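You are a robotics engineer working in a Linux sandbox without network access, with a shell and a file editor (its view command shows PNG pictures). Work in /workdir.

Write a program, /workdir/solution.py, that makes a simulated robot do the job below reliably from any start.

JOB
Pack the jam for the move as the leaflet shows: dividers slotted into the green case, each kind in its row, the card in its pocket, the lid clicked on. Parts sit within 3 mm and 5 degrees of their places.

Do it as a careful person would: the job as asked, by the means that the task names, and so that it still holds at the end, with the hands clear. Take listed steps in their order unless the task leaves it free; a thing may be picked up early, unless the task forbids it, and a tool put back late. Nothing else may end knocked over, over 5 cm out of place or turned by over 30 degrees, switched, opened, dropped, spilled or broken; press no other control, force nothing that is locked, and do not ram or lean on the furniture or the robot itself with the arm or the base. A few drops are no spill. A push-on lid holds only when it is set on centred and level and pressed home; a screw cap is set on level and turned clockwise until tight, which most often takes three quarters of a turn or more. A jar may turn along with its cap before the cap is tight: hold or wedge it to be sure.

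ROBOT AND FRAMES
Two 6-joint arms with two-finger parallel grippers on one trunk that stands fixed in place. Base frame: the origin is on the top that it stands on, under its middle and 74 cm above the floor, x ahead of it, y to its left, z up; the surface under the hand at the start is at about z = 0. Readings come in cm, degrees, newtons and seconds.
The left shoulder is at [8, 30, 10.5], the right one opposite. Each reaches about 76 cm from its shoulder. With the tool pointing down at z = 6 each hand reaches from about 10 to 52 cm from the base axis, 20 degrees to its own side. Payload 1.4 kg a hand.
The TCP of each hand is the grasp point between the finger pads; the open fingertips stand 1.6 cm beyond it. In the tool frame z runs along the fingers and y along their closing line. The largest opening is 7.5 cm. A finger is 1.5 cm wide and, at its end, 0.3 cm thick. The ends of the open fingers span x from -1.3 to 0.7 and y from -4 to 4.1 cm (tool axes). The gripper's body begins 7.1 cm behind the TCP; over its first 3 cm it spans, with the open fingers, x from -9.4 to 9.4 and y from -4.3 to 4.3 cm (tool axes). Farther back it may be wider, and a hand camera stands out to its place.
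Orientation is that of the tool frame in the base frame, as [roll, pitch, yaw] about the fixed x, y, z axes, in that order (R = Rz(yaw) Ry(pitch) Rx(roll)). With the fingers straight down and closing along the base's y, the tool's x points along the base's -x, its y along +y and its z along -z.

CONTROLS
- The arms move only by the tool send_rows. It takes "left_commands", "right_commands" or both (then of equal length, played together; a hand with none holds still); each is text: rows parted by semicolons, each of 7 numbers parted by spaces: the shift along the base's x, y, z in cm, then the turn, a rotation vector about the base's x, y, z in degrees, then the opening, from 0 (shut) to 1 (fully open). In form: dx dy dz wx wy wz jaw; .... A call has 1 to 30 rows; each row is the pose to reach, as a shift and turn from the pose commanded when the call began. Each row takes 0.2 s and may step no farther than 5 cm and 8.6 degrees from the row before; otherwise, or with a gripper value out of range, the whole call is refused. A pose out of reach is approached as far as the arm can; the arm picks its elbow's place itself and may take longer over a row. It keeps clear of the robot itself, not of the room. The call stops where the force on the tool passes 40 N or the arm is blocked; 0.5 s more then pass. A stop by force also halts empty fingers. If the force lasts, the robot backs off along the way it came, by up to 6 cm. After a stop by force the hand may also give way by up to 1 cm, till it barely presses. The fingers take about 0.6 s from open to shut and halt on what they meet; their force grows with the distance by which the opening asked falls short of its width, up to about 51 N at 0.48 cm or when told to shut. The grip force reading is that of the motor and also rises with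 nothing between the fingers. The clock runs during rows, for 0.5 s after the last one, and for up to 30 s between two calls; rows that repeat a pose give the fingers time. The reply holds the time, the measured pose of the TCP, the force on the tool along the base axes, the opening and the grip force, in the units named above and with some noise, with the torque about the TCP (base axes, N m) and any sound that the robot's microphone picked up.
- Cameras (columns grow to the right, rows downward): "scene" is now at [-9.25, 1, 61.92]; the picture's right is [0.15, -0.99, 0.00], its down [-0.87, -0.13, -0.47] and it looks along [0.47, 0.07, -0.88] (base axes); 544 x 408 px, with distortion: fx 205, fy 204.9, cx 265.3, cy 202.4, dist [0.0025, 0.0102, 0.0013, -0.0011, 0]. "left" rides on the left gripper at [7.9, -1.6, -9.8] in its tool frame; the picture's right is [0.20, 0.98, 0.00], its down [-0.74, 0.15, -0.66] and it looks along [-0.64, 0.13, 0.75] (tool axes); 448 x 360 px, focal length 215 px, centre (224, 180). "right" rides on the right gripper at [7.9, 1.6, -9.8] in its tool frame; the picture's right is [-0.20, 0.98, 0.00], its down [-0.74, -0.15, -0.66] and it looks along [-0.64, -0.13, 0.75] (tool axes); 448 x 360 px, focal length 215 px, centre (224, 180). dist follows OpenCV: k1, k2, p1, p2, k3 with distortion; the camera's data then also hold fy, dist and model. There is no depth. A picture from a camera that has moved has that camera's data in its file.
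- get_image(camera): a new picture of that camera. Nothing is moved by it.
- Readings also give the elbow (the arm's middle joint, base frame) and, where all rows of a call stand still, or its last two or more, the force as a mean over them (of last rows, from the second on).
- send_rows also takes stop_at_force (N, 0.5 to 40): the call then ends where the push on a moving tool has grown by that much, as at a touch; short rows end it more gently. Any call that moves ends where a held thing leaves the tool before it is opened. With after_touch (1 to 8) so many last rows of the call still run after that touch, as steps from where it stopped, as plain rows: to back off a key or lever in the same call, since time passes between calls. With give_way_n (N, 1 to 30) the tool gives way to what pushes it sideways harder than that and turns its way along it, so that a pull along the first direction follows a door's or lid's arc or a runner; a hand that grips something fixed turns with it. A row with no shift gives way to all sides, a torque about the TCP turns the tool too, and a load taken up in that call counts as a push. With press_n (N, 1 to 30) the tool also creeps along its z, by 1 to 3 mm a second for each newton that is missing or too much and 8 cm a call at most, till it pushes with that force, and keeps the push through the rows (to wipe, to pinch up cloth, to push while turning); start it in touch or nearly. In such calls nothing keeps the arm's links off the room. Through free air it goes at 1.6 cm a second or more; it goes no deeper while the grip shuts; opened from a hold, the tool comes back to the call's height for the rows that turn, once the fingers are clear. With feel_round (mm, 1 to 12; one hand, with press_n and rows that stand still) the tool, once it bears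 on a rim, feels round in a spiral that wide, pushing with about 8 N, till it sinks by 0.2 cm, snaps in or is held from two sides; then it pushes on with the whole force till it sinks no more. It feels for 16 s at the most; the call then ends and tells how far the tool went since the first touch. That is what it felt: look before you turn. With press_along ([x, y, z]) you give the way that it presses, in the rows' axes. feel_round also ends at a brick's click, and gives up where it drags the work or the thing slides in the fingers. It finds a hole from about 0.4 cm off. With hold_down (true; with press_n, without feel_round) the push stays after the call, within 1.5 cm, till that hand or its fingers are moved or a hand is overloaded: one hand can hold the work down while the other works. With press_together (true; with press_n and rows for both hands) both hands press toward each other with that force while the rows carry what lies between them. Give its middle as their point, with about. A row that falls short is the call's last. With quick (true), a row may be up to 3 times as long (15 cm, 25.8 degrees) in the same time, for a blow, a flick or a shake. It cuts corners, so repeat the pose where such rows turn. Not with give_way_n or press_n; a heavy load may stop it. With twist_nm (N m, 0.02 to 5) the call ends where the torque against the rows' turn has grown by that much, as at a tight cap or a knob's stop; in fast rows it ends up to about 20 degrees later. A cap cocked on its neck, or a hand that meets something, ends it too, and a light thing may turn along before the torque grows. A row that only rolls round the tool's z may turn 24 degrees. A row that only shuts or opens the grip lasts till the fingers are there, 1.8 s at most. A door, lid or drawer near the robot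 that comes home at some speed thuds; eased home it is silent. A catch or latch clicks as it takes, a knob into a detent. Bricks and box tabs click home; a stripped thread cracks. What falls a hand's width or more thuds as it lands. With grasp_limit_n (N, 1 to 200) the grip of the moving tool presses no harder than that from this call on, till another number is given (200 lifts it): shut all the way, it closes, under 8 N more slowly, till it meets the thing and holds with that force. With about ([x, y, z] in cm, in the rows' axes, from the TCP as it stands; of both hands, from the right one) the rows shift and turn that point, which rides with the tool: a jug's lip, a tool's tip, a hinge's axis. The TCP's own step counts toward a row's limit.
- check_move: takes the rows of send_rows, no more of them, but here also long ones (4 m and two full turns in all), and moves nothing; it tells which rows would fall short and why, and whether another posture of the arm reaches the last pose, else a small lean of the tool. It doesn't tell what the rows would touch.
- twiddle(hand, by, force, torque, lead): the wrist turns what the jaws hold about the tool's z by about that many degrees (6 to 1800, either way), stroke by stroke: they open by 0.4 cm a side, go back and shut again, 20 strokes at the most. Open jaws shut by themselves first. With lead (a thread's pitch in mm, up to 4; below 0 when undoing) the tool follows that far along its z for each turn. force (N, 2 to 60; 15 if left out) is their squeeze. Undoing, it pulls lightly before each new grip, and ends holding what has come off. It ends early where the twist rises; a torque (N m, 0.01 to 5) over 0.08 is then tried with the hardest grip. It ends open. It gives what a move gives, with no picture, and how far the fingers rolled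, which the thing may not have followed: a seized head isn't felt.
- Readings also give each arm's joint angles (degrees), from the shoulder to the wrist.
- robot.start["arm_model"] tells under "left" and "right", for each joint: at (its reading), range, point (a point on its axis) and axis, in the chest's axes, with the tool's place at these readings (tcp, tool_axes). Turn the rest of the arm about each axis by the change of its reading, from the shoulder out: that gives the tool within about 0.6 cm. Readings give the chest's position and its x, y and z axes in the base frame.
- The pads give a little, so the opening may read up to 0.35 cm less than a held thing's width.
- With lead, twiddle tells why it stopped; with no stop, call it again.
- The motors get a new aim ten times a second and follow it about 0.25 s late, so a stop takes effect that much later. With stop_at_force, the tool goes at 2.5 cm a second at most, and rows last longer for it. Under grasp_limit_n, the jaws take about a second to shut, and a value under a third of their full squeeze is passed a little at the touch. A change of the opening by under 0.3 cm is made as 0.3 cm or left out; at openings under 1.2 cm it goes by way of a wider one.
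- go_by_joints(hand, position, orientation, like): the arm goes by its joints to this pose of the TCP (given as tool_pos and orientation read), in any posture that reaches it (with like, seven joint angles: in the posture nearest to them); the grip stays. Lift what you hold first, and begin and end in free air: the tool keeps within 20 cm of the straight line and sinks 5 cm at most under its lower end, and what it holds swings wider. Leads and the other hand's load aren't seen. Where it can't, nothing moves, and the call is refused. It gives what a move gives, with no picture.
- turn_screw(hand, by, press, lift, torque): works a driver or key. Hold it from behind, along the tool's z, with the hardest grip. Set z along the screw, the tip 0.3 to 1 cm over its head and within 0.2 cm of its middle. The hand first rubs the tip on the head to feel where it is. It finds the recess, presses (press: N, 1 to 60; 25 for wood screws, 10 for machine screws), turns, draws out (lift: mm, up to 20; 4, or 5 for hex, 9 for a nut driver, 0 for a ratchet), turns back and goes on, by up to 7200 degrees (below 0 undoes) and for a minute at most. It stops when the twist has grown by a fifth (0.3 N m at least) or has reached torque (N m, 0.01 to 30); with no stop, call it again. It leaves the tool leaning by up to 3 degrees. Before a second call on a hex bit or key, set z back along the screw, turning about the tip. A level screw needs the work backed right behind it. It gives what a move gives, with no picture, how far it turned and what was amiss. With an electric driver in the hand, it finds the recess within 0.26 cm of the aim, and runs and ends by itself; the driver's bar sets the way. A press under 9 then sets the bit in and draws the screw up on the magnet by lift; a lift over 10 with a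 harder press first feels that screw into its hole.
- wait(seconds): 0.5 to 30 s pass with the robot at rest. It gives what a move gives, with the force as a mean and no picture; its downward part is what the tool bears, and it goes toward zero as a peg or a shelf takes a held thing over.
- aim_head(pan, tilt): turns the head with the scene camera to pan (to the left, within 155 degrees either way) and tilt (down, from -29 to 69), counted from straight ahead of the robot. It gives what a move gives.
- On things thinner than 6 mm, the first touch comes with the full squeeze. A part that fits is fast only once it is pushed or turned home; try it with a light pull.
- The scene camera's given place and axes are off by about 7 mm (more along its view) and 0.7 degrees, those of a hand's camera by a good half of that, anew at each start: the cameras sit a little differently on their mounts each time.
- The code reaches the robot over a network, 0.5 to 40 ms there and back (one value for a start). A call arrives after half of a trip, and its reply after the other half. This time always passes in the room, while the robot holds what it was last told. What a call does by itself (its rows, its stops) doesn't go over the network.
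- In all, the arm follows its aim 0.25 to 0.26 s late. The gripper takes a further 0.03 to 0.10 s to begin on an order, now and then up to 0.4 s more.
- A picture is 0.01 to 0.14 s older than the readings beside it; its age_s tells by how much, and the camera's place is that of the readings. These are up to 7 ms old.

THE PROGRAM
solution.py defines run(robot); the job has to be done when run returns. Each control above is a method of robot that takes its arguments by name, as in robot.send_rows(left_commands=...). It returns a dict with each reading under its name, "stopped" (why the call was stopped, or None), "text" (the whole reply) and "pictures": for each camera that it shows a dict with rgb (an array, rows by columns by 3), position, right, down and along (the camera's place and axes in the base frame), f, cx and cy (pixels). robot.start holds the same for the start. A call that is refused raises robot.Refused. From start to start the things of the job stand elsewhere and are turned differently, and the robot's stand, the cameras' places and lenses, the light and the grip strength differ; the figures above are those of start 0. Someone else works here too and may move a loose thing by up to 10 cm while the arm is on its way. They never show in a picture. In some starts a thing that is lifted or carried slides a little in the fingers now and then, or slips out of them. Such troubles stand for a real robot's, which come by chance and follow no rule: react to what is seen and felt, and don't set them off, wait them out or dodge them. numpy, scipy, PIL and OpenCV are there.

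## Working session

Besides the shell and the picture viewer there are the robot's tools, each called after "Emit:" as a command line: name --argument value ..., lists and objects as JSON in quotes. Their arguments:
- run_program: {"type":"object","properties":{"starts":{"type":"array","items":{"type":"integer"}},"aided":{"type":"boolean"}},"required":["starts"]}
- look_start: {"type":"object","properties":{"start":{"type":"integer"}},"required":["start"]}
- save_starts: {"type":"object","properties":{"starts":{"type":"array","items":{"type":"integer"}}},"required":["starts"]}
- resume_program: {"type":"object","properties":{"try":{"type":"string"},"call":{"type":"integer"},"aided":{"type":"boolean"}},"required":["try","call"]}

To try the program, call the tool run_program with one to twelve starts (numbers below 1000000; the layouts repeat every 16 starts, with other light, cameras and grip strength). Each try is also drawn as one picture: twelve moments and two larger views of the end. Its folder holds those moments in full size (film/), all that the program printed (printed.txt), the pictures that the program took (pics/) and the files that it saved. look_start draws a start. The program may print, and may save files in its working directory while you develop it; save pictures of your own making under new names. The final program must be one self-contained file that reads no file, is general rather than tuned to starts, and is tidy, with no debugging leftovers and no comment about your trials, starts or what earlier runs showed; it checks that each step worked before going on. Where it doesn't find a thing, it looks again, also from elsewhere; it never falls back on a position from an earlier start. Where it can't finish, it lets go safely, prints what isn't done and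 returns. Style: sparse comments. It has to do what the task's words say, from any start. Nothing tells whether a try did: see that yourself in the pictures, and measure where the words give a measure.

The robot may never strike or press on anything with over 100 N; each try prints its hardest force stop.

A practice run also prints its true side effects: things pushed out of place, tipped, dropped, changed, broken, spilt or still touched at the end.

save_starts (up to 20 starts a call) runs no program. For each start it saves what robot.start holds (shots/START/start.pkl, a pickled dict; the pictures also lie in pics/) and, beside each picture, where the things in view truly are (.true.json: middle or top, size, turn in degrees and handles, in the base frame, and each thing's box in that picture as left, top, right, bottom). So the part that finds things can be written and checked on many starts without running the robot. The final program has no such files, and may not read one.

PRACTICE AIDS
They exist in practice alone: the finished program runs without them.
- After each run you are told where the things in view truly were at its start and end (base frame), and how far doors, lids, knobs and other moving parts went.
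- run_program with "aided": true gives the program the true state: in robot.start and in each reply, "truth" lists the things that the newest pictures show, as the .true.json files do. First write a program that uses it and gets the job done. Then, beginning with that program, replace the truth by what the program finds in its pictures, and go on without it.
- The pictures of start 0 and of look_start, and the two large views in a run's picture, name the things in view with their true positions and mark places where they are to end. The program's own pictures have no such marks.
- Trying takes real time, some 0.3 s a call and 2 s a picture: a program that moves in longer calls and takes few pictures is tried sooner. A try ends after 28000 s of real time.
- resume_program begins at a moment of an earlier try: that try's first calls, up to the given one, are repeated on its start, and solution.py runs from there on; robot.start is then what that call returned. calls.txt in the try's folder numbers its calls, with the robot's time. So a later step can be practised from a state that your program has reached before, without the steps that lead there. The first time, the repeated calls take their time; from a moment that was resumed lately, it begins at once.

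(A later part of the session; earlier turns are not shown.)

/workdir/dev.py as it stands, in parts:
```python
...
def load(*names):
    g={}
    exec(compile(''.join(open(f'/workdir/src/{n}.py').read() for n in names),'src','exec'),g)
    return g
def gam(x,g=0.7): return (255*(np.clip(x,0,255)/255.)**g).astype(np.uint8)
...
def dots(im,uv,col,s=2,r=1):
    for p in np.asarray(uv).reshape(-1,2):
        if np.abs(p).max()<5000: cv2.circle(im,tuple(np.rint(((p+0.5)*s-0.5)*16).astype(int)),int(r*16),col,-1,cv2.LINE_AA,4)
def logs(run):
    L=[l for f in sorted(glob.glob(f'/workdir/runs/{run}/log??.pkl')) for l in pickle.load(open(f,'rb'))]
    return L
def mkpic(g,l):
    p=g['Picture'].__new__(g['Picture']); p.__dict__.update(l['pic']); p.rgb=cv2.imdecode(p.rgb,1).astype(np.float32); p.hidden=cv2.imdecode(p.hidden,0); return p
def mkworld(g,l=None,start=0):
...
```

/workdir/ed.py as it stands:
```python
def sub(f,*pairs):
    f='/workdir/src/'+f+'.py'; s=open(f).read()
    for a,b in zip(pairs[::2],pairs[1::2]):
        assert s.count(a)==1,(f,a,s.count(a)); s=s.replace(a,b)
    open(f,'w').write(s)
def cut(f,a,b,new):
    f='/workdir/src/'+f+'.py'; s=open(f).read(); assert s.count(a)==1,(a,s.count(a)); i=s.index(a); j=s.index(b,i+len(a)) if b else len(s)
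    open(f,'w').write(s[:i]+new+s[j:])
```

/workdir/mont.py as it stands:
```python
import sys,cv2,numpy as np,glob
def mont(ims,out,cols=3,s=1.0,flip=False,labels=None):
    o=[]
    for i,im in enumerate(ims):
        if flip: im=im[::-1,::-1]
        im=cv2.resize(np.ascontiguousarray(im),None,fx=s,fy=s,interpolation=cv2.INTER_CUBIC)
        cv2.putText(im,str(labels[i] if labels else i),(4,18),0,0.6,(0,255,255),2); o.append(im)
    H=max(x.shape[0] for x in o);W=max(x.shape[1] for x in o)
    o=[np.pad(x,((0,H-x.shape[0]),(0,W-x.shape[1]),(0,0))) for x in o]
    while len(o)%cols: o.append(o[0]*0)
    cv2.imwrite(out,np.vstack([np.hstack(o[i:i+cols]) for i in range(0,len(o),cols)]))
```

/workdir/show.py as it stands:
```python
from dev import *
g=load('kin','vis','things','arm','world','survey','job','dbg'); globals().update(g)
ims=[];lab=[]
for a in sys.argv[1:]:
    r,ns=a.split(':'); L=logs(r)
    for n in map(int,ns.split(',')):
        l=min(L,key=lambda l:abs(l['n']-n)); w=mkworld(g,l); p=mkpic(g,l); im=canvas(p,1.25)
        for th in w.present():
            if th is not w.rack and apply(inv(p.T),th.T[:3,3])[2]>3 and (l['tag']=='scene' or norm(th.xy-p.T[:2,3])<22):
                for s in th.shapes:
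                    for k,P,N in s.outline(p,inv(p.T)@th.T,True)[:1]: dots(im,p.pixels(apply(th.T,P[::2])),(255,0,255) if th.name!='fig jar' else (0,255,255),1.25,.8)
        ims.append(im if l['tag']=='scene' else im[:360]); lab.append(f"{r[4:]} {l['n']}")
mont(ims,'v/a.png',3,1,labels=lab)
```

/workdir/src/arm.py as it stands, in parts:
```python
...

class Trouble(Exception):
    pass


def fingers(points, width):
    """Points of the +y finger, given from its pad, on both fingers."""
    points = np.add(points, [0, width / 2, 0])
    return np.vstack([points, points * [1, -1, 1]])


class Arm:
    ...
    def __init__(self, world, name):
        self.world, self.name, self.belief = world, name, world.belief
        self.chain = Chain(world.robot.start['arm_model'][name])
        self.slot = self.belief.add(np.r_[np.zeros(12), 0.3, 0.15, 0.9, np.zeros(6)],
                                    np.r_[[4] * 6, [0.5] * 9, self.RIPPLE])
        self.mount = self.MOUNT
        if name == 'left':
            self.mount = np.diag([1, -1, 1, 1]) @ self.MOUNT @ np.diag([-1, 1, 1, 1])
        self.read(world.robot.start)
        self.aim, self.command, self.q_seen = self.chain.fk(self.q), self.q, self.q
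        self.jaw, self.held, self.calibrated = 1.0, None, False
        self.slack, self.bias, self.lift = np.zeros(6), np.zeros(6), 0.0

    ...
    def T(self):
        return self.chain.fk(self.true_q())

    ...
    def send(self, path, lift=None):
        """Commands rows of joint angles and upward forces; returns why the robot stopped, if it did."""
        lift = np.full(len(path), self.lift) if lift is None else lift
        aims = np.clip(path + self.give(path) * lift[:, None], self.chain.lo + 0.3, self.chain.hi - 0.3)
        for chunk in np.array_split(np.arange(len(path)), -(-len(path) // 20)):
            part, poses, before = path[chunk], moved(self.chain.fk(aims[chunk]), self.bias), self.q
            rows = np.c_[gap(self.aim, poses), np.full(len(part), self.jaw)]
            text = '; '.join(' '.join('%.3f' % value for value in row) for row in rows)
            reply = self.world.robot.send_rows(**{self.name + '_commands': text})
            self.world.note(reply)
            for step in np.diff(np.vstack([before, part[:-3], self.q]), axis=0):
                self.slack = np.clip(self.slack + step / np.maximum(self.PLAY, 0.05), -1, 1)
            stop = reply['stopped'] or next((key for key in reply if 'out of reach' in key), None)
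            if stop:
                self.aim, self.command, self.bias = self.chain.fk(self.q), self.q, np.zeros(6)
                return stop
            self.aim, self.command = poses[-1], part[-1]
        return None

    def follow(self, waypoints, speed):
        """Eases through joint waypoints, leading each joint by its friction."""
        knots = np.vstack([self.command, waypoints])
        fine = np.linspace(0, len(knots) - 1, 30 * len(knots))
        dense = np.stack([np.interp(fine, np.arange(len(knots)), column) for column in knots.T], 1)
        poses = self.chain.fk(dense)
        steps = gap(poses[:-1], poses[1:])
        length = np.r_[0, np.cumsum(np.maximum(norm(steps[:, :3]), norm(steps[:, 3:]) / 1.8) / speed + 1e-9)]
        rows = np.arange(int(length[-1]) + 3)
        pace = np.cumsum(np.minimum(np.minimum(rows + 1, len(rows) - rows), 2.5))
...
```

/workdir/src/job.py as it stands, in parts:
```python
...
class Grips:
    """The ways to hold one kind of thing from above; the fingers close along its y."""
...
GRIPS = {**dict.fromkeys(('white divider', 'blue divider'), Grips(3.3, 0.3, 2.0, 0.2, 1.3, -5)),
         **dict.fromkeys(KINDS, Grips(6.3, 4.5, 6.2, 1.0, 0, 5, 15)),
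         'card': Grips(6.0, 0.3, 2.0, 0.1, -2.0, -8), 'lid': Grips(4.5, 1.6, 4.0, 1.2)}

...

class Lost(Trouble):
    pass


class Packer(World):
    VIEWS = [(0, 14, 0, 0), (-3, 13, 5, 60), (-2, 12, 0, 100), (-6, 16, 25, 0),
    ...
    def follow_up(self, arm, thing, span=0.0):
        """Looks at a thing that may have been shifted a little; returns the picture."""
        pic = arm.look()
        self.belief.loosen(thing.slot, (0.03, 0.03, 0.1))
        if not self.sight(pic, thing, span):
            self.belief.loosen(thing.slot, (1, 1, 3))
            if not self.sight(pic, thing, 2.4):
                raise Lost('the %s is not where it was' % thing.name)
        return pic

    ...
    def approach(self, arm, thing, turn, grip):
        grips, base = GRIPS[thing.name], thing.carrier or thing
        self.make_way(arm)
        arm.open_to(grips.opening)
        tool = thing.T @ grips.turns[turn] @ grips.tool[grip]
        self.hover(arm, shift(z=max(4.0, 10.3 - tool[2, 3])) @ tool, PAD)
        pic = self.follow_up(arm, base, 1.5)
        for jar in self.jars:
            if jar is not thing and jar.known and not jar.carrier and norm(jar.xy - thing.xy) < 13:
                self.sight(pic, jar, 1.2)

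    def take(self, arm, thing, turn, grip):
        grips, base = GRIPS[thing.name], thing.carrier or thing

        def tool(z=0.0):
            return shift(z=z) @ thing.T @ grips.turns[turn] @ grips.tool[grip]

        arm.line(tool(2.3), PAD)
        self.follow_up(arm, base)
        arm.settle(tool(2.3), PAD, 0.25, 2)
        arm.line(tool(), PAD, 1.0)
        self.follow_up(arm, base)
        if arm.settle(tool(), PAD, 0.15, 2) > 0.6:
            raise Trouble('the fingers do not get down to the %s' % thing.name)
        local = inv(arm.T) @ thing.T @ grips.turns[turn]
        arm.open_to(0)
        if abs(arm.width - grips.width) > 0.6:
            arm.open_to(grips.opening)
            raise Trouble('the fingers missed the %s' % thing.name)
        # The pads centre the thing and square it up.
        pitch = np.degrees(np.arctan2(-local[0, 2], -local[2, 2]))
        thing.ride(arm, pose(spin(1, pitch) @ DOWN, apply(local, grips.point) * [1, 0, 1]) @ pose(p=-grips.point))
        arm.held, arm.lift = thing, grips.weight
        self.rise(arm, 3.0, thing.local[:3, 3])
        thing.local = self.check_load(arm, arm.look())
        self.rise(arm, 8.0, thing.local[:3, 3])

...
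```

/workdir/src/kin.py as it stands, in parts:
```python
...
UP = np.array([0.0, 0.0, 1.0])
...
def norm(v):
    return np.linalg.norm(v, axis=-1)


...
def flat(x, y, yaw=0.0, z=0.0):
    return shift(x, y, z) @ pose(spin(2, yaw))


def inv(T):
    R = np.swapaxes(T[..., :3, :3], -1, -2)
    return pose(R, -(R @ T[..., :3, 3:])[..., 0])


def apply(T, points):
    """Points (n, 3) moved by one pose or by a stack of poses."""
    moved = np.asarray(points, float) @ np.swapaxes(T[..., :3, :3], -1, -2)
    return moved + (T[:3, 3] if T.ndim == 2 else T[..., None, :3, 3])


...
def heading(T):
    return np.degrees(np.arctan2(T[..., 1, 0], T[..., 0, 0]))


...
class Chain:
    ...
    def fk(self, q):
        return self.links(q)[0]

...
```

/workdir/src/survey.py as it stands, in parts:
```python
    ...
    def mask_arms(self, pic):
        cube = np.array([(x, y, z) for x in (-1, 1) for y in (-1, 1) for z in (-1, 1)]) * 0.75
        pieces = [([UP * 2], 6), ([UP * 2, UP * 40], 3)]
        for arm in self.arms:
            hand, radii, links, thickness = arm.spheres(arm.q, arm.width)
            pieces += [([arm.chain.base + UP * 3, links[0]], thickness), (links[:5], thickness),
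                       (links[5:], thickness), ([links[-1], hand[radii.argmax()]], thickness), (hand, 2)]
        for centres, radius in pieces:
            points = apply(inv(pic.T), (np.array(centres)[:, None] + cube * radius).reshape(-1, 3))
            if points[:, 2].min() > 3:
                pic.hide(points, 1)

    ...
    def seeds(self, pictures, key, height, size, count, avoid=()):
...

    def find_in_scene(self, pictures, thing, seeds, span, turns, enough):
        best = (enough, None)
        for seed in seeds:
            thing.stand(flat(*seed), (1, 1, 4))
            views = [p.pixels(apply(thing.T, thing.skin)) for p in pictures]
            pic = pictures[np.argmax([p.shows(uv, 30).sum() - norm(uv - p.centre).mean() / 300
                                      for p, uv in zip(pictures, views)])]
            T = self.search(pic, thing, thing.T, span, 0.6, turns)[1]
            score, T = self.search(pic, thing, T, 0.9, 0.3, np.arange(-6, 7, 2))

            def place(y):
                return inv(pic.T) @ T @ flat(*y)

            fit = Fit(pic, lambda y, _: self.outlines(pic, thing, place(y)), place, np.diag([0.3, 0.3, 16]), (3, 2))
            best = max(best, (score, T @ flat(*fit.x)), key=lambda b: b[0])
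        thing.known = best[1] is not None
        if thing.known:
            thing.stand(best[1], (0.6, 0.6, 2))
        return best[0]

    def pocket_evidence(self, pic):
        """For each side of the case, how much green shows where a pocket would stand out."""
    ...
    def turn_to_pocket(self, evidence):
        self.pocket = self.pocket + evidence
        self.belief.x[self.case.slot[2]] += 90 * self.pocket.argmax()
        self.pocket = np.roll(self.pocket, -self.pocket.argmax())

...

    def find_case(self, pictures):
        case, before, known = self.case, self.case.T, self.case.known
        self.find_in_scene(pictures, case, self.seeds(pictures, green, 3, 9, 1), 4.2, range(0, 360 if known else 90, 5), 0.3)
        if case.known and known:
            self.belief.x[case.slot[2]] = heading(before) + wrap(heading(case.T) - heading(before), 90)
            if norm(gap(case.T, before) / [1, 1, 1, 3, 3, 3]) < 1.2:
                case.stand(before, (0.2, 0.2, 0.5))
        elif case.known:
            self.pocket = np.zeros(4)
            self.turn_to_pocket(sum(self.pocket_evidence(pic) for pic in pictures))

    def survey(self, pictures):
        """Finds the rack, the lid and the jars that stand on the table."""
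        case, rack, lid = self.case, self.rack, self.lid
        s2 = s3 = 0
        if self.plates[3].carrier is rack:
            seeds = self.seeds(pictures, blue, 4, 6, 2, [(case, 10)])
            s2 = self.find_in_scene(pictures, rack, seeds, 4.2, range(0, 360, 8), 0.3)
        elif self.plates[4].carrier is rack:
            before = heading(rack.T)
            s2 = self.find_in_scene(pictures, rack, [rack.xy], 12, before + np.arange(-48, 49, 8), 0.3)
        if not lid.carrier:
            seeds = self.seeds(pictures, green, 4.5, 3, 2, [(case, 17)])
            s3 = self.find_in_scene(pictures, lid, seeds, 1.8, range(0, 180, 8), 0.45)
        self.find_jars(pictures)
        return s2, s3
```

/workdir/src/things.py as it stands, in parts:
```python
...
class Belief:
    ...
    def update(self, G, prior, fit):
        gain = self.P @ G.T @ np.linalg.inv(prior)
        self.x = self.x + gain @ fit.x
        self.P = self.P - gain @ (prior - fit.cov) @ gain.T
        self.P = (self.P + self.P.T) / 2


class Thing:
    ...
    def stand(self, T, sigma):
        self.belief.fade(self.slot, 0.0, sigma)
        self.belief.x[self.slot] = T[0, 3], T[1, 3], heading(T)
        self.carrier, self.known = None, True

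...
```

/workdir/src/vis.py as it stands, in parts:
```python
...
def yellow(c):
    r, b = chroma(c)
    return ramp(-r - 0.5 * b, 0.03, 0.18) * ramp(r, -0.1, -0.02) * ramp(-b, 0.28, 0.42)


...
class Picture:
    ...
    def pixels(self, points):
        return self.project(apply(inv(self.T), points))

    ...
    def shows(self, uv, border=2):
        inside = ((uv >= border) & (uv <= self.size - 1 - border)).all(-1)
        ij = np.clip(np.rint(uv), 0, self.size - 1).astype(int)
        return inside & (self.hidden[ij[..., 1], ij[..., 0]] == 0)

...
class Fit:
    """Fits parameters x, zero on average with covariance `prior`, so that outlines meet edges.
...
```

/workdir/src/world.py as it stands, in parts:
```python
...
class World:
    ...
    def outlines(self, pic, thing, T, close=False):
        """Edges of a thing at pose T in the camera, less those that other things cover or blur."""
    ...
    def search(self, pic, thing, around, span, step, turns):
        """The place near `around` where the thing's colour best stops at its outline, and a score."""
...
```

View /workdir/v/a.png

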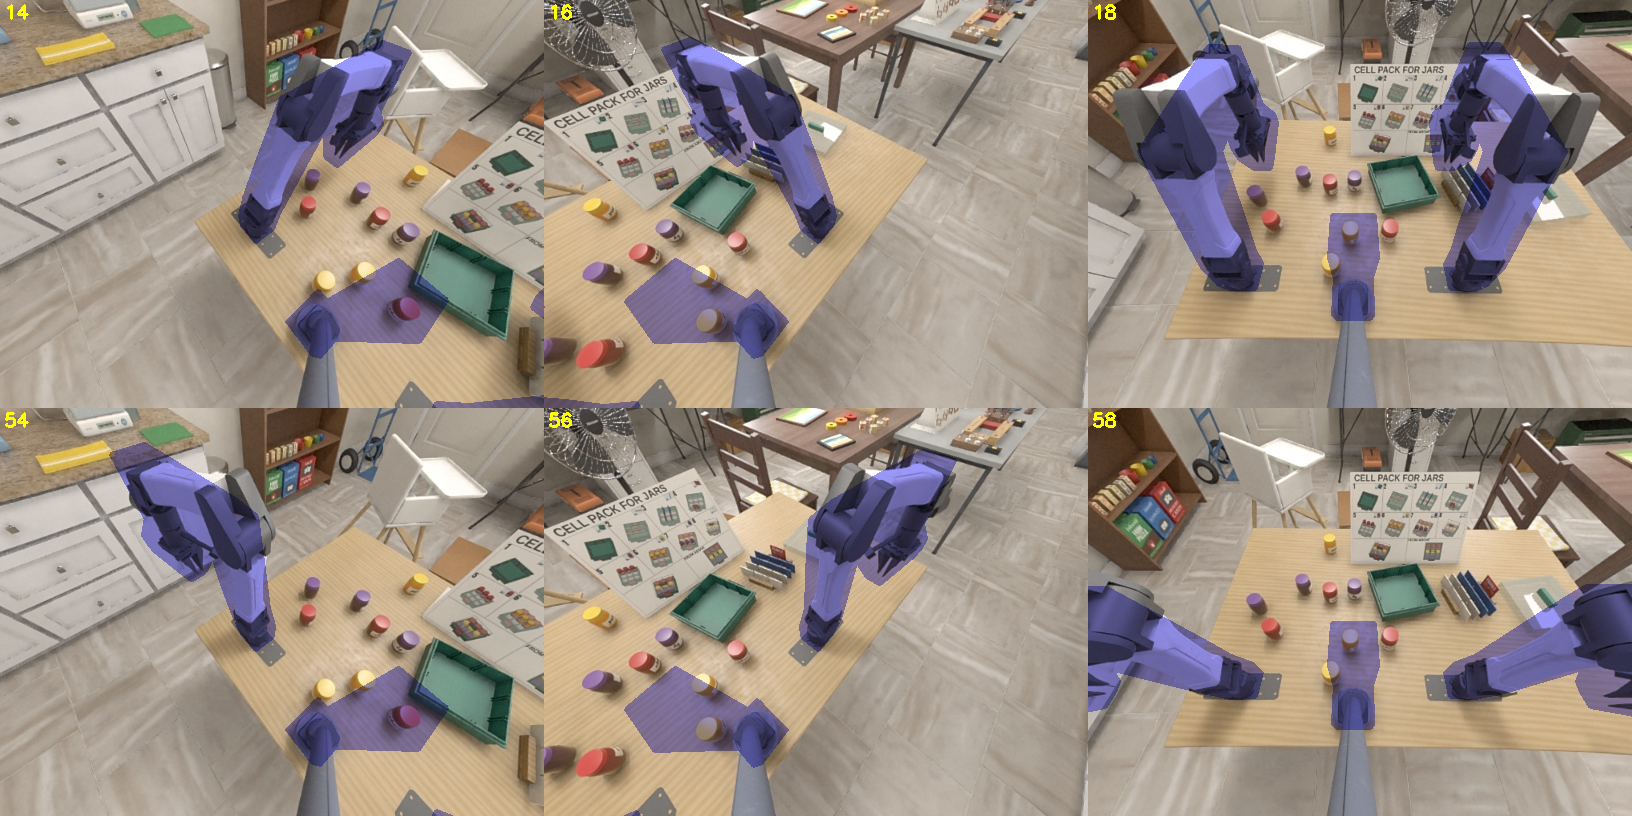

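```bash
cd /workdir && python show.py 015_start2:290,292,316 && python - <<'E'
from dev import *
g=load('kin','vis','things','arm','world','survey','job','dbg'); globals().update(g)
L=logs('015_start2'); ims=[]
for n in (290,292,316):
    l=[l for l in L if l['n']==n][0]; p=mkpic(g,l); w=mkworld(g,l); j=w.jars[3]; u,v=p.pixels(apply(j.T,UP*6)).astype(int)
    c=np.pad(p.rgb,((99,99),(99,99),(0,0)),mode='edge')[v+49:v+149,u+49:u+149]
    ims+=[cv2.resize(x.astype(np.uint8),(280,280),interpolation=cv2.INTER_CUBIC) for x in (c[:,:,::-1],np.dstack([yellow(c)*255]*3))]
    print(p.T[:3,3],j.xy, c[44:60:3,50])
mont(ims,'v/b.png',6,1)
a=cv2.imread('v/a.png'); b=cv2.imread('v/b.png'); cv2.imwrite('v/a.png',np.vstack([a[:,:1680],b[:,:a.shape[1]]]))
E
```

```text
[50.15 15.48 14.71] [60.4  8. ] [[231. 195.  96.]
 [238. 202. 106.]
 [244. 209. 117.]
 [248. 217. 131.]
 [253. 226. 149.]
 [255. 235. 167.]]
[49.94 17.19 13.  ] [60.08  9.53] [[160. 124.  40.]
 [236. 201. 114.]
 [245. 210. 127.]
 [253. 224. 151.]
 [254. 235. 172.]
 [255. 251. 199.]]
[49.99 15.59 14.64] [60.4  8. ] [[226. 191.  95.]
 [230. 195. 103.]
 [237. 203. 113.]
 [245. 213. 129.]
 [250. 222. 147.]
 [255. 234. 169.]]
```

View /workdir/v/a.png

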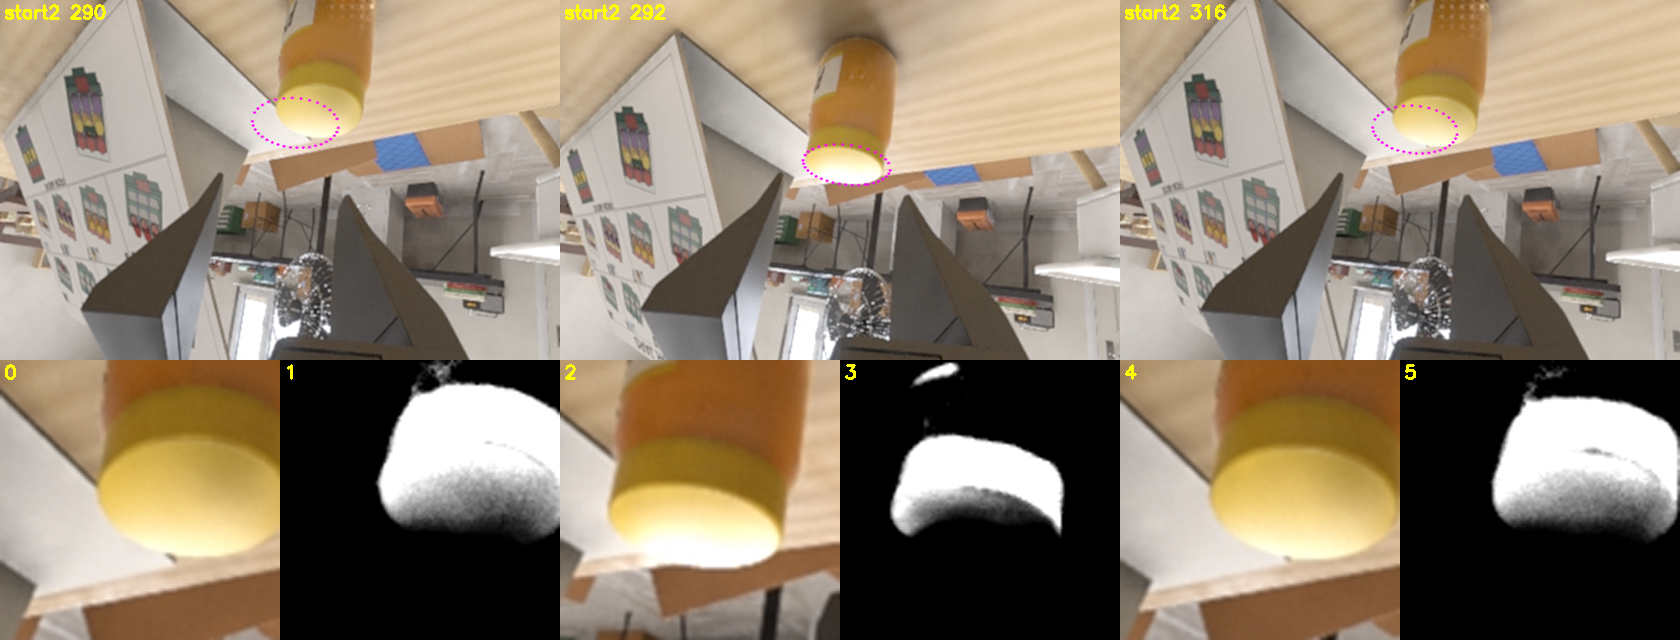

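```bash
cd /workdir && python - <<'E'
from ed import *
sub('survey',"pieces = [([UP * 2], 6), ([UP * 2, UP * 40], 3)]","pieces = [([UP * 2], 5), ([UP * 2, (-10, 0, 35)], 2.5)]")
cut('survey',"    def find_case(self, pictures):","    def survey(self",'''    def shown(self, pictures, thing):
        """Whether a thing's outline fits where it is believed to be."""
        pic, T = self.best_view(pictures, thing), thing.T
        fit = self.scene_fit(pic, thing, T)
        return fit.share > 0.5 and norm(fit.x / [1, 1, 3]) < 1.0

    def find_case(self, pictures):
        case, before = self.case, self.case.T
        if not case.known:
            self.find_in_scene(pictures, case, self.seeds(pictures, green, 3, 9, 1), 4.2, range(0, 90, 5), 0.3)
            self.pocket = np.zeros(4)
            self.turn_to_pocket(sum(self.pocket_evidence(pic) for pic in pictures))
        elif not self.shown(pictures, case):
            self.find_in_scene(pictures, case, [case.xy], 12, heading(before) + np.arange(-40, 41, 5), 0.3)
            if not case.known:
                case.stand(before, (1, 1, 3))

''')
cut('survey',"    def find_in_scene(","        thing.known = best[1]",'''    def best_view(self, pictures, thing):
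        views = [p.pixels(apply(thing.T, thing.skin)) for p in pictures]
        return pictures[np.argmax([p.shows(uv, 30).sum() - norm(uv - p.centre).mean() / 300
                                   for p, uv in zip(pictures, views)])]

    def scene_fit(self, pic, thing, T):
        def place(y):
            return inv(pic.T) @ T @ flat(*y)

        return Fit(pic, lambda y, _: self.outlines(pic, thing, place(y)), place, np.diag([0.3, 0.3, 16]), (3, 2))

    def find_in_scene(self, pictures, thing, seeds, span, turns, enough):
        best = (enough, None)
        for seed in seeds:
            thing.stand(flat(*seed), (1, 1, 4))
            pic = self.best_view(pictures, thing)
            T = self.search(pic, thing, thing.T, span, 0.6, turns)[1]
            score, T = self.search(pic, thing, T, 0.9, 0.3, np.arange(-6, 7, 2))
            best = max(best, (score, T @ flat(*self.scene_fit(pic, thing, T).x)), key=lambda b: b[0])
''')
sub('arm','''class Trouble(Exception):
    pass
''','''class Trouble(Exception):
    pass


class Lost(Trouble):
    def __init__(self, thing, how='is not where it was'):
        super().__init__('the %s %s' % (thing.name, how))
        self.thing = thing
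''','''                self.aim, self.command, self.bias = self.chain.fk(self.q), self.q, np.zeros(6)
                return stop
            self.aim, self.command = poses[-1], part[-1]
        return None
''','''                self.aim, self.command, self.bias = self.chain.fk(self.q), self.q, np.zeros(6)
            else:
                self.aim, self.command = poses[-1], part[-1]
            if self.held and ('left the tool' in (stop or '') or self.width < self.held_width - 0.6):
                raise Lost(self.drop(), 'slipped out of the fingers')
            if stop:
                return stop
        return None

    def drop(self):
        thing, self.held, self.lift = self.held, None, 0.0
        thing.stand(thing.T, (3, 3, 20))
        return thing
''','''self.jaw, self.held, self.calibrated = 1.0, None, False''','''self.jaw, self.held, self.held_width, self.calibrated = 1.0, None, 0.0, False''')
sub('job','''class Lost(Trouble):
    pass


''','',"raise Lost('the %s is not where it was' % thing.name)","raise Lost(thing)",
"arm.held, arm.lift = thing, grips.weight","arm.held, arm.held_width, arm.lift = thing, arm.width, grips.weight",
"Grips(6.3, 4.5, 6.2, 1.0,","Grips(6.3, 4.5, 6.2, 1.25,","Grips(4.5, 1.6, 4.0, 1.2)","Grips(4.5, 1.6, 4.0, 1.8)",
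"pic = self.follow_up(arm, base, 1.5)","pic = self.follow_up(arm, base, 2.4)")
E
grep -n "lift" runs/015_start3/debug.txt | awk '{print $2,$4,$5}' | sed -n 1,12p; cat runs/015_start4/printed.txt | cut -c1-200 | tail; grep -n "TROUBLE\|SURVEY\|RELAY" runs/015_start[145]/debug.txt | cut -c1-200
```

```text
settle lift -1.68
settle lift -1.32
settle lift 0.03
settle lift 0.48
settle lift 0.19
settle lift -0.73
settle lift -1.71
settle lift -0.99
settle lift 0.67
settle lift 0.08
settle lift 0.08
settle lift -0.75
    ~~~~^^
  File "solution.py", line 1289, in look
    self.check_load(arm, self.follow_up(arm, site.carrier) if site.carrier else arm.look())
                         ~~~~~~~~~~~~~~^^^^^^^^^^^^^^^^^^^
  File "solution.py", line 1212, in follow_up
    raise Lost('the %s is not where it was' % thing.name)
<run_path>.Lost: the case is not where it was


END t=606/840
runs/015_start1/debug.txt:15:SURVEY [0.52 0.76] [ 40. -22. -13. -66.]  1.0/2 1.8/1 1.1/2 1.3/1.00 0.9/1.00 1.4/1.00 0.6/1.00 1.5/1.00 0.3/0.89 0.8/1.00 1.7/1.00 1.7/1.00
runs/015_start1/debug.txt:152:TROUBLE the card does not go in
runs/015_start1/debug.txt:154:SURVEY [0.   0.77] [ 40. -22. -13. -66.]  1.2/2 1.8/1 1.3/2 1.3/1.00 0.9/1.00 1.4/1.00 1.0/1.00 1.0/1.00 0.3/0.89 0.8/1.00 1.7/1.00 1.7/1.00
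runs/015_start1/debug.txt:244:TROUBLE the cherry jar is not seen in the hand
runs/015_start1/debug.txt:246:SURVEY [0.   0.78] [ 40. -22. -13. -66.]  1.4/2 1.7/1 1.5/2 35.1/1.00 1.7/1.00 1.6/1.00 1.0/1.00 1.0/1.00 0.3/0.90 0.8/1.00 1.7/1.00 1.7/1.00
runs/015_start1/debug.txt:251:TROUBLE the cherry jar is not seen in the hand
runs/015_start1/debug.txt:253:SURVEY [0.   0.76] [ 40. -22. -13. -66.]  1.4/2 1.8/1 1.5/2 35.2/1.00 1.7/1.00 1.6/1.00 1.0/1.00 1.0/1.00 0.3/0.87 0.8/1.00 1.7/1.00 1.7/1.00
runs/015_start1/debug.txt:258:TROUBLE the cherry jar is not seen in the hand
runs/015_start4/debug.txt:15:SURVEY [0.49 0.64] [ 63. -10.  -9. -78.]  0.9/1 1.2/1 0.7/1 0.5/0.98 0.5/0.97 0.6/0.87 0.6/1.00 0.6/0.98 0.5/0.88 0.7/1.00 1.2/1.00 1.2/1.00
runs/015_start4/debug.txt:324:SURVEY [0.   0.72] [ 63. -10.  -9. -78.]  4.5/-18 0.9/0 3.4/-18 2.9/0.98 4.5/0.97 6.9/0.87 5.9/1.00 3.1/0.98 4.3/0.88 1.6/1.00 5.5/1.00 1.2/1.00
runs/015_start4/debug.txt:326:RELAY 1.91114705678199 [18. -6.]
runs/015_start4/debug.txt:349:TROUBLE the case is not where it was
runs/015_start4/debug.txt:351:SURVEY [0.   0.73] [ 63. -10.  -9. -78.]  4.5/-18 0.9/0 3.4/-18 2.9/0.98 4.5/0.97 6.9/0.87 5.9/1.00 3.1/0.98 4.3/0.88 1.6/1.00 5.5/1.00 1.4/1.00
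runs/015_start4/debug.txt:356:TROUBLE the case is not where it was
runs/015_start4/debug.txt:358:SURVEY [0.   0.73] [ 63. -10.  -9. -78.]  4.5/-18 0.9/0 3.4/-18 2.9/0.98 4.5/0.97 6.9/0.87 5.9/1.00 3.1/0.98 4.3/0.88 1.6/1.00 5.5/1.00 1.4/1.00
runs/015_start4/debug.txt:363:TROUBLE the case is not where it was
runs/015_start5/debug.txt:15:SURVEY [0.63 0.78] [ 52.  -9.  -4. -38.]  1.7/-1 2.8/-1 2.0/-2 2.0/1.00 2.6/1.00 2.7/1.00 2.1/1.00 1.7/0.99 0.8/0.95 2.5/1.00 2.2/1.00 2.6/0.98
runs/015_start5/debug.txt:227:TROUBLE the peach jar is not seen in the hand
runs/015_start5/debug.txt:229:SURVEY [0.   0.74] [ 52.  -9.  -4. -38.]  10.5/-1 2.8/-1 7.6/-1 10.2/1.00 7.7/1.00 7.3/1.00 2.1/1.00 10.7/0.99 47.0/0.95 2.2/1.00 2.5/1.00 2.6/0.97
runs/015_start5/debug.txt:234:TROUBLE the case is not where it was
runs/015_start5/debug.txt:236:SURVEY [0.   0.75] [ 52.  -9.  -4. -38.]  10.5/-1 2.8/-2 7.6/-1 10.2/1.00 7.7/1.00 7.3/1.00 2.1/1.00 10.7/0.99 47.2/0.95 2.5/1.00 2.4/1.00 2.6/0.96
runs/015_start5/debug.txt:241:TROUBLE the case is not where it was
```

```bash
cd /workdir && cat > t13.py <<'E'
# moves of things on the table between pictures (mover), from logged truth
from dev import *
for r in sys.argv[1:]:
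    L=logs(r); seen=[]
    for l in L:
        for t in l['truth'] or []:
            c=np.array(t['centre']); 
            if t['foot_top_z'][0]>0.1 and t['tilt']<30: continue
            same=[s for s in seen if s[0]==t['name']]
            if not any(np.linalg.norm(s[1]-c)<.25 for s in same):
                if len(same)>=(3 if 'jar' in t['name'] else 1):
                    s=min(same,key=lambda s:np.linalg.norm(s[1]-c)); print(r,l['n'],t['name'],s[1],'(last %d)'%s[3],'->',c,s[2],t['yaw'],t['tilt'])
                seen.append([t['name'],c,t['yaw'],l['n']])
            else: min(same,key=lambda s:np.linalg.norm(s[1]-c))[3]=l['n']
E
python t13.py 015_start{1,2,3,4,5,6}; grep -h "CKPT\|PLAN" runs/015_start4/debug.txt | paste - - | cut -c1-60 | head -20
```

```text
015_start4 445 fig jam jar [28.1  5.3  3.4] (last 373) -> [19.  -5.6  3.4] 110.0 -63.0 1
015_start5 329 peach jam jar [ 9.  11.8  3.4] (last 324) -> [ 9.1 11.5  3.4] 18.0 18.0 0
015_start6 402 fig jam jar [45.8 14.1  3.4] (last 396) -> [40.9 10.6  2.5] -169.0 127.0 90
 CKPT 58	PLAN 1.1 right white divider (np.int64(0), np.int64
 CKPT 86	PLAN 1.1 right white divider (np.int64(0), np.int64
 CKPT 114	PLAN 1.0 right blue divider (np.int64(0), np.int64
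 CKPT 141	PLAN 1.3 right blue divider (np.int64(0), np.int64
 CKPT 169	PLAN 1.1 right card (np.int64(0), np.int64(2)) t=2
 CKPT 207	PLAN 0.7 right cherry jar (np.int64(4), np.int64(5
 CKPT 233	PLAN 0.7 right cherry jar (np.int64(5), np.int64(5
 CKPT 260	PLAN 1.1 right cherry jar (np.int64(2), np.int64(6
 CKPT 288	PLAN 0.7 right peach jar (np.int64(3), np.int64(5)
 CKPT 315	PLAN 0.8 right peach jar (np.int64(1), np.int64(4)
 CKPT 341	PLAN 1.3 right peach jar (np.int64(2), np.int64(4)
 CKPT 366	PLAN 0.7 right fig jar (np.int64(4), np.int64(5)) 
 CKPT 389	PLAN 1.6 right fig jar (np.int64(3), np.int64(8)) 
 CKPT 418	PLAN inf left fig jar (np.int64(0), np.int64(0)) t
 CKPT 418	PLAN 3.4 left fig jar (np.int64(22), np.int64(10))
 CKPT 451	PLAN 0.8 right fig jar (np.int64(4), np.int64(4)) 
 CKPT 468	 CKPT 478
 CKPT 481	 CKPT 491
```

```bash
cd /workdir && cat > t13.py <<'E'
# moves of things on the table between pictures (mover), from logged truth
from dev import *
import os
for r in sys.argv[1:]:
    L=logs(r); seen=[]; k=r.split('start')[1]
    if os.path.exists(f'shots/{k}'): L=[dict(n=0,truth=json.load(open(f'shots/{k}/pics/000_{c}.true.json'))['things']) for c in('scene','left','right')]+L
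    for l in L:
        for t in l['truth'] or []:
            c=np.array(t['centre']); 
            if (t['foot_top_z'][0]>0.1 and t['tilt']<30) or 'divider' in t['name'] or 'card' in t['name']: continue
            same=[s for s in seen if s[0]==t['name']]
            if not any(np.linalg.norm(s[1]-c)<.35 for s in same):
                if len(same)>=(3 if 'jar' in t['name'] else 1):
                    s=min(same,key=lambda s:np.linalg.norm(s[1]-c)); print(r,l['n'],t['name'],s[1],'(last %d)'%s[3],'->',c,s[2],t['yaw'],t['tilt'])
                seen.append([t['name'],c,t['yaw'],l['n']])
            else: min(same,key=lambda s:np.linalg.norm(s[1]-c))[3]=l['n']
E
python t13.py 015_start{1,2,3,4,5,6} 014_start3; sed -n 120,156p runs/015_start1/debug.txt | cut -c1-150
```

```text
015_start4 445 fig jam jar [28.1  5.3  3.4] (last 373) -> [19.  -5.6  3.4] 110.0 -63.0 1
015_start6 402 fig jam jar [45.8 14.1  3.4] (last 396) -> [40.9 10.6  2.5] -169.0 127.0 90
  194 refit card [ 0.02 -0.01 -0.02 -0.11 -0.01 -0.02] 0.84/52 z 3.66 | true [ -0.  -10.2   7. ] err [-0.03  0.1  -0.06] yaw -0.2 tilt 0.0/0.2
  settle 0.10 lift 0.60 [ 0.02 -0.13 -0.02]
  201 see case [-0.    0.    0.   -0.   -0.06  0.02] [ 0.    0.   -0.03] 0.86/88
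  201 refit card [ 0.06 -0.04  0.04 -0.08  0.06  0.04] 0.95/59 z 3.80 | true [  0.2 -10.1   7.2] err [-0.02  0.07 -0.  ] yaw -0.2 tilt 1.0/0.3
  settle 0.05 lift 0.05 [-0.02 -0.09  0.06]
  206 see case [ 0.    0.   -0.   -0.02 -0.03  0.03] [-0.    0.   -0.06] 0.81/80
  206 refit card [ 0.   -0.   -0.02 -0.07  0.03 -0.02] 0.84/52 z 3.67 | true [ -0.1 -10.2   7.1] err [-0.08  0.07  0.03] yaw -0.0 tilt 0.0/0.2
  settle 0.04 lift 0.05 [-0.02 -0.09  0.06]
  209 see case [-0.   -0.01  0.01 -0.08 -0.09 -0.01] [-0.    0.01 -0.03] 0.82/82
  209 refit card [ 0.02 -0.01 -0.02 -0.11  0.02 -0.03] 0.82/51 z 3.95 | true [ -0.2 -10.1   7.3] err [-0.08  0.17 -0.05] yaw 0.0 tilt 1.0/0.4
  settle 0.04 lift 0.39 [-0.06 -0.12 -0.06]
  213 see case [-0.01 -0.   -0.01 -0.04  0.04  0.02] [ 0.01  0.   -0.05] 0.81/79
  213 refit card [ 0.02 -0.01 -0.02 -0.1   0.03 -0.02] 0.84/52 z 3.66 | true [ -0.2 -10.2   7. ] err [-0.06  0.1  -0.06] yaw 0.1 tilt 0.0/0.1
  settle 0.04 lift 0.39 [-0.06 -0.12 -0.06]
  216 see case [-0.    0.    0.    0.01 -0.03  0.  ] [ 0.01  0.   -0.02] 0.78/80
  216 refit card [ 0.02 -0.01 -0.02 -0.11  0.   -0.02] 0.84/52 z 3.73 | true [  0.2 -10.2   7.1] err [-0.12  0.13 -0.03] yaw 0.1 tilt 0.0/0.2
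  settle 0.05 lift 0.40 [-0.06 -0.12 -0.06]
  218 see case [-0.   -0.01 -0.01 -0.14 -0.03 -0.04] [-0.    0.01  0.05] 0.80/82
  218 refit card [ 0.01 -0.   -0.02 -0.07 -0.02 -0.01] 0.84/52 z 3.64 | true [  0.1 -10.1   7. ] err [-0.09  0.19 -0.04] yaw 0.3 tilt 0.0/0.1
  settle 0.05 lift 0.34 [-0.07 -0.14 -0.02]
  223 see case [ 0.01 -0.01  0.02 -0.09 -0.27 -0.03] [-0.02  0.02 -0.01] 0.84/83
  223 refit card [ 0.01 -0.   -0.03 -0.08  0.01 -0.03] 0.82/51 z 3.85 | true [ -0.2 -10.2   7.2] err [-0.06  0.13 -0.05] yaw 0.3 tilt 1.0/0.2
  settle 0.06 lift 0.70 [-0.07 -0.14 -0.02]
  225 see case [-0.01  0.   -0.    0.01  0.    0.02] [ 0.01  0.   -0.05] 0.84/82
  225 refit card [ 0.01 -0.01 -0.02 -0.08  0.   -0.02] 0.84/52 z 3.63 | true [ -0.4 -10.2   7. ] err [-0.13  0.1  -0.03] yaw 0.1 tilt 1.0/0.2
  settle 0.03 lift 0.49 [-0.07 -0.14 -0.02]
  229 see case [ 0.01  0.01 -0.    0.08 -0.04  0.05] [ 0.   -0.01 -0.06] 0.78/80
  229 refit card [ 0.01 -0.01 -0.02 -0.09 -0.05 -0.02] 0.82/51 z 3.62 | true [  0.3 -10.2   7. ] err [-0.18  0.09 -0.02] yaw -0.1 tilt 0.0/0.4
  settle 0.05 lift 0.59 [-0.07 -0.14 -0.02]
  231 see case [-0.01 -0.01  0.   -0.06 -0.03 -0.02] [0.01 0.01 0.01] 0.80/82
  231 refit card [ 0.01 -0.   -0.03 -0.06 -0.   -0.02] 0.84/52 z 3.62 | true [  0.2 -10.1   7. ] err [-0.13  0.18 -0.02] yaw 0.1 tilt 0.0/0.2
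  settle 0.04 lift 0.51 [-0.07 -0.14 -0.02]
TROUBLE the card does not go in
 CKPT 233
SURVEY [0.   0.77] [ 40. -22. -13. -66.]  1.2/2 1.8/1 1.3/2 1.3/1.00 0.9/1.00 1.4/1.00 1.0/1.00 1.0/1.00 0.3/0.89 0.8/1.00 1.7/1.00 1.7/1.00
 CKPT 243
 PUT 243 width 0.2
```

```bash
cd /workdir && sed -n 156,166p runs/015_start1/debug.txt | cut -c1-150; for s in 1 2 3 4 5 6; do echo $s $(grep -c "refit card" runs/015_start$s/debug.txt); grep "refit card" runs/015_start$s/debug.txt | sed -n 4p | cut -c55-150;  grep "DONE card" runs/015_start$s/debug.txt; done; python - <<'E'
from dev import *
g=load('kin','vis','things','arm','world','survey','job','dbg'); globals().update(g)
ims=[]
for r,ns in (('015_start1',(206,209,253)),('015_start4',(192,207,58))):
  L=logs(r)
  for n in ns:
    l=min([l for l in L if l['tag']!='scene'],key=lambda l:abs(l['n']-n)); p=mkpic(g,l); w=mkworld(g,l); u,v=p.pixels(apply(w.case.T,(0,-10.3,3))).astype(int)
    c=np.pad(p.rgb,((199,199),(199,199),(0,0)),mode='edge')[v+199-65:v+199+65,u+199-65:u+199+65]
    im=cv2.resize(gam(c[:,:,::-1],.55),None,fx=4,fy=4,interpolation=cv2.INTER_CUBIC)
    dots(im,p.pixels(apply(w.case.T,[(x,-10.27,2.9) for x in np.linspace(-3.2,3.2,9)]))-[u-65,v-65],(255,0,255),4,2)
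    ims.append(im)
mont(ims,'v/a.png',3,1)
E
```

```text
 PUT 243 width 0.2
  246 see case [ 0.    0.02 -0.02  0.13  0.01 -0.04] [ 0.   -0.05  0.2 ] 0.77/102
  246 refit card [ 0.02 -0.01 -0.02 -0.11  0.1  -0.03] 0.82/51 z 7.93 | true [ -0.2 -10.1  11.3] err [-0.01  0.07 -0.03] yaw 0.3 tilt 0.0/0.2
  settle 0.16 lift 0.18 [0. 0. 0.]
  249 see case [ 0.01 -0.01 -0.   -0.09 -0.05 -0.01] [-0.01  0.02 -0.05] 0.83/82
  249 refit card [ 0.05 -0.04  0.04 -0.07  0.08  0.03] 0.90/56 z 3.66 | true [ -0.1 -10.1   7.1] err [-0.01  0.07  0.04] yaw 0.2 tilt 1.0/0.3
  settle 0.04 lift 0.69 [-0.04 -0.12  0.1 ]
  254 see case [ 0.01 -0.   -0.   -0.04 -0.07  0.01] [-0.01  0.01 -0.05] 0.81/79
  254 refit card [ 0.01 -0.   -0.03 -0.07  0.01 -0.04] 0.82/51 z 3.65 | true [ -0.  -10.1   7.1] err [-0.04  0.16  0.05] yaw -0.1 tilt 0.0/0.1
  settle 0.05 lift 0.69 [-0.04 -0.12  0.1 ]
  257 see case [-0.    0.   -0.   -0.01 -0.04  0.02] [ 0.01  0.   -0.03] 0.87/87
1 24
 0.84/52 z 3.66 | true [ -0.  -10.2   7. ] err [-0.03  0.1  -0.06] yaw -0.2 tilt 0.0/0.2
 DONE card  | true [ -0.  -10.2   3.8] err [-0.    0.07  0.  ] yaw 0.0 tilt 0.0/0.0
2 5
 0.84/53 z 3.62 | true [  0.01 -10.35   7.1 ] err [ 0.03 -0.03  0.08] yaw 1.1 tilt 0.0/0.1
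 DONE card  | true [ -0.02 -10.45   3.8 ] err [-0.02 -0.18  0.  ] yaw 0.0 tilt 4.0/0.0
3 5
 0.92/56 z 3.60 | true [ -0.03 -10.3    7.3 ] err [-0.05 -0.01  0.3 ] yaw 0.2 tilt 0.0/0.2
 DONE card  | true [ -0.03 -10.3    3.8 ] err [-0.03 -0.03  0.  ] yaw 1.0 tilt 1.0/0.0
4 9
 0.92/55 z 3.71 | true [ -0.05 -10.29   7.2 ] err [-0.06  0.    0.09] yaw -0.1 tilt 1.0/0.3
 DONE card  | true [  0.04 -10.4    3.8 ] err [ 0.04 -0.13  0.  ] yaw 0.0 tilt 1.0/0.0
5 5
 0.93/57 z 3.67 | true [ -0.02 -10.37   7.3 ] err [-0.02 -0.05  0.23] yaw -0.8 tilt 0.0/0.1
 DONE card  | true [  0.01 -10.28   3.8 ] err [ 0.01 -0.01  0.  ] yaw 0.0 tilt 0.0/0.0
6 5
 0.92/58 z 3.64 | true [  0.07 -10.3    7.1 ] err [ 0.03 -0.04  0.06] yaw 0.2 tilt 1.0/0.3
 DONE card  | true [  0.07 -10.3    3.8 ] err [ 0.07 -0.03  0.  ] yaw 0.0 tilt 1.0/0.0
```

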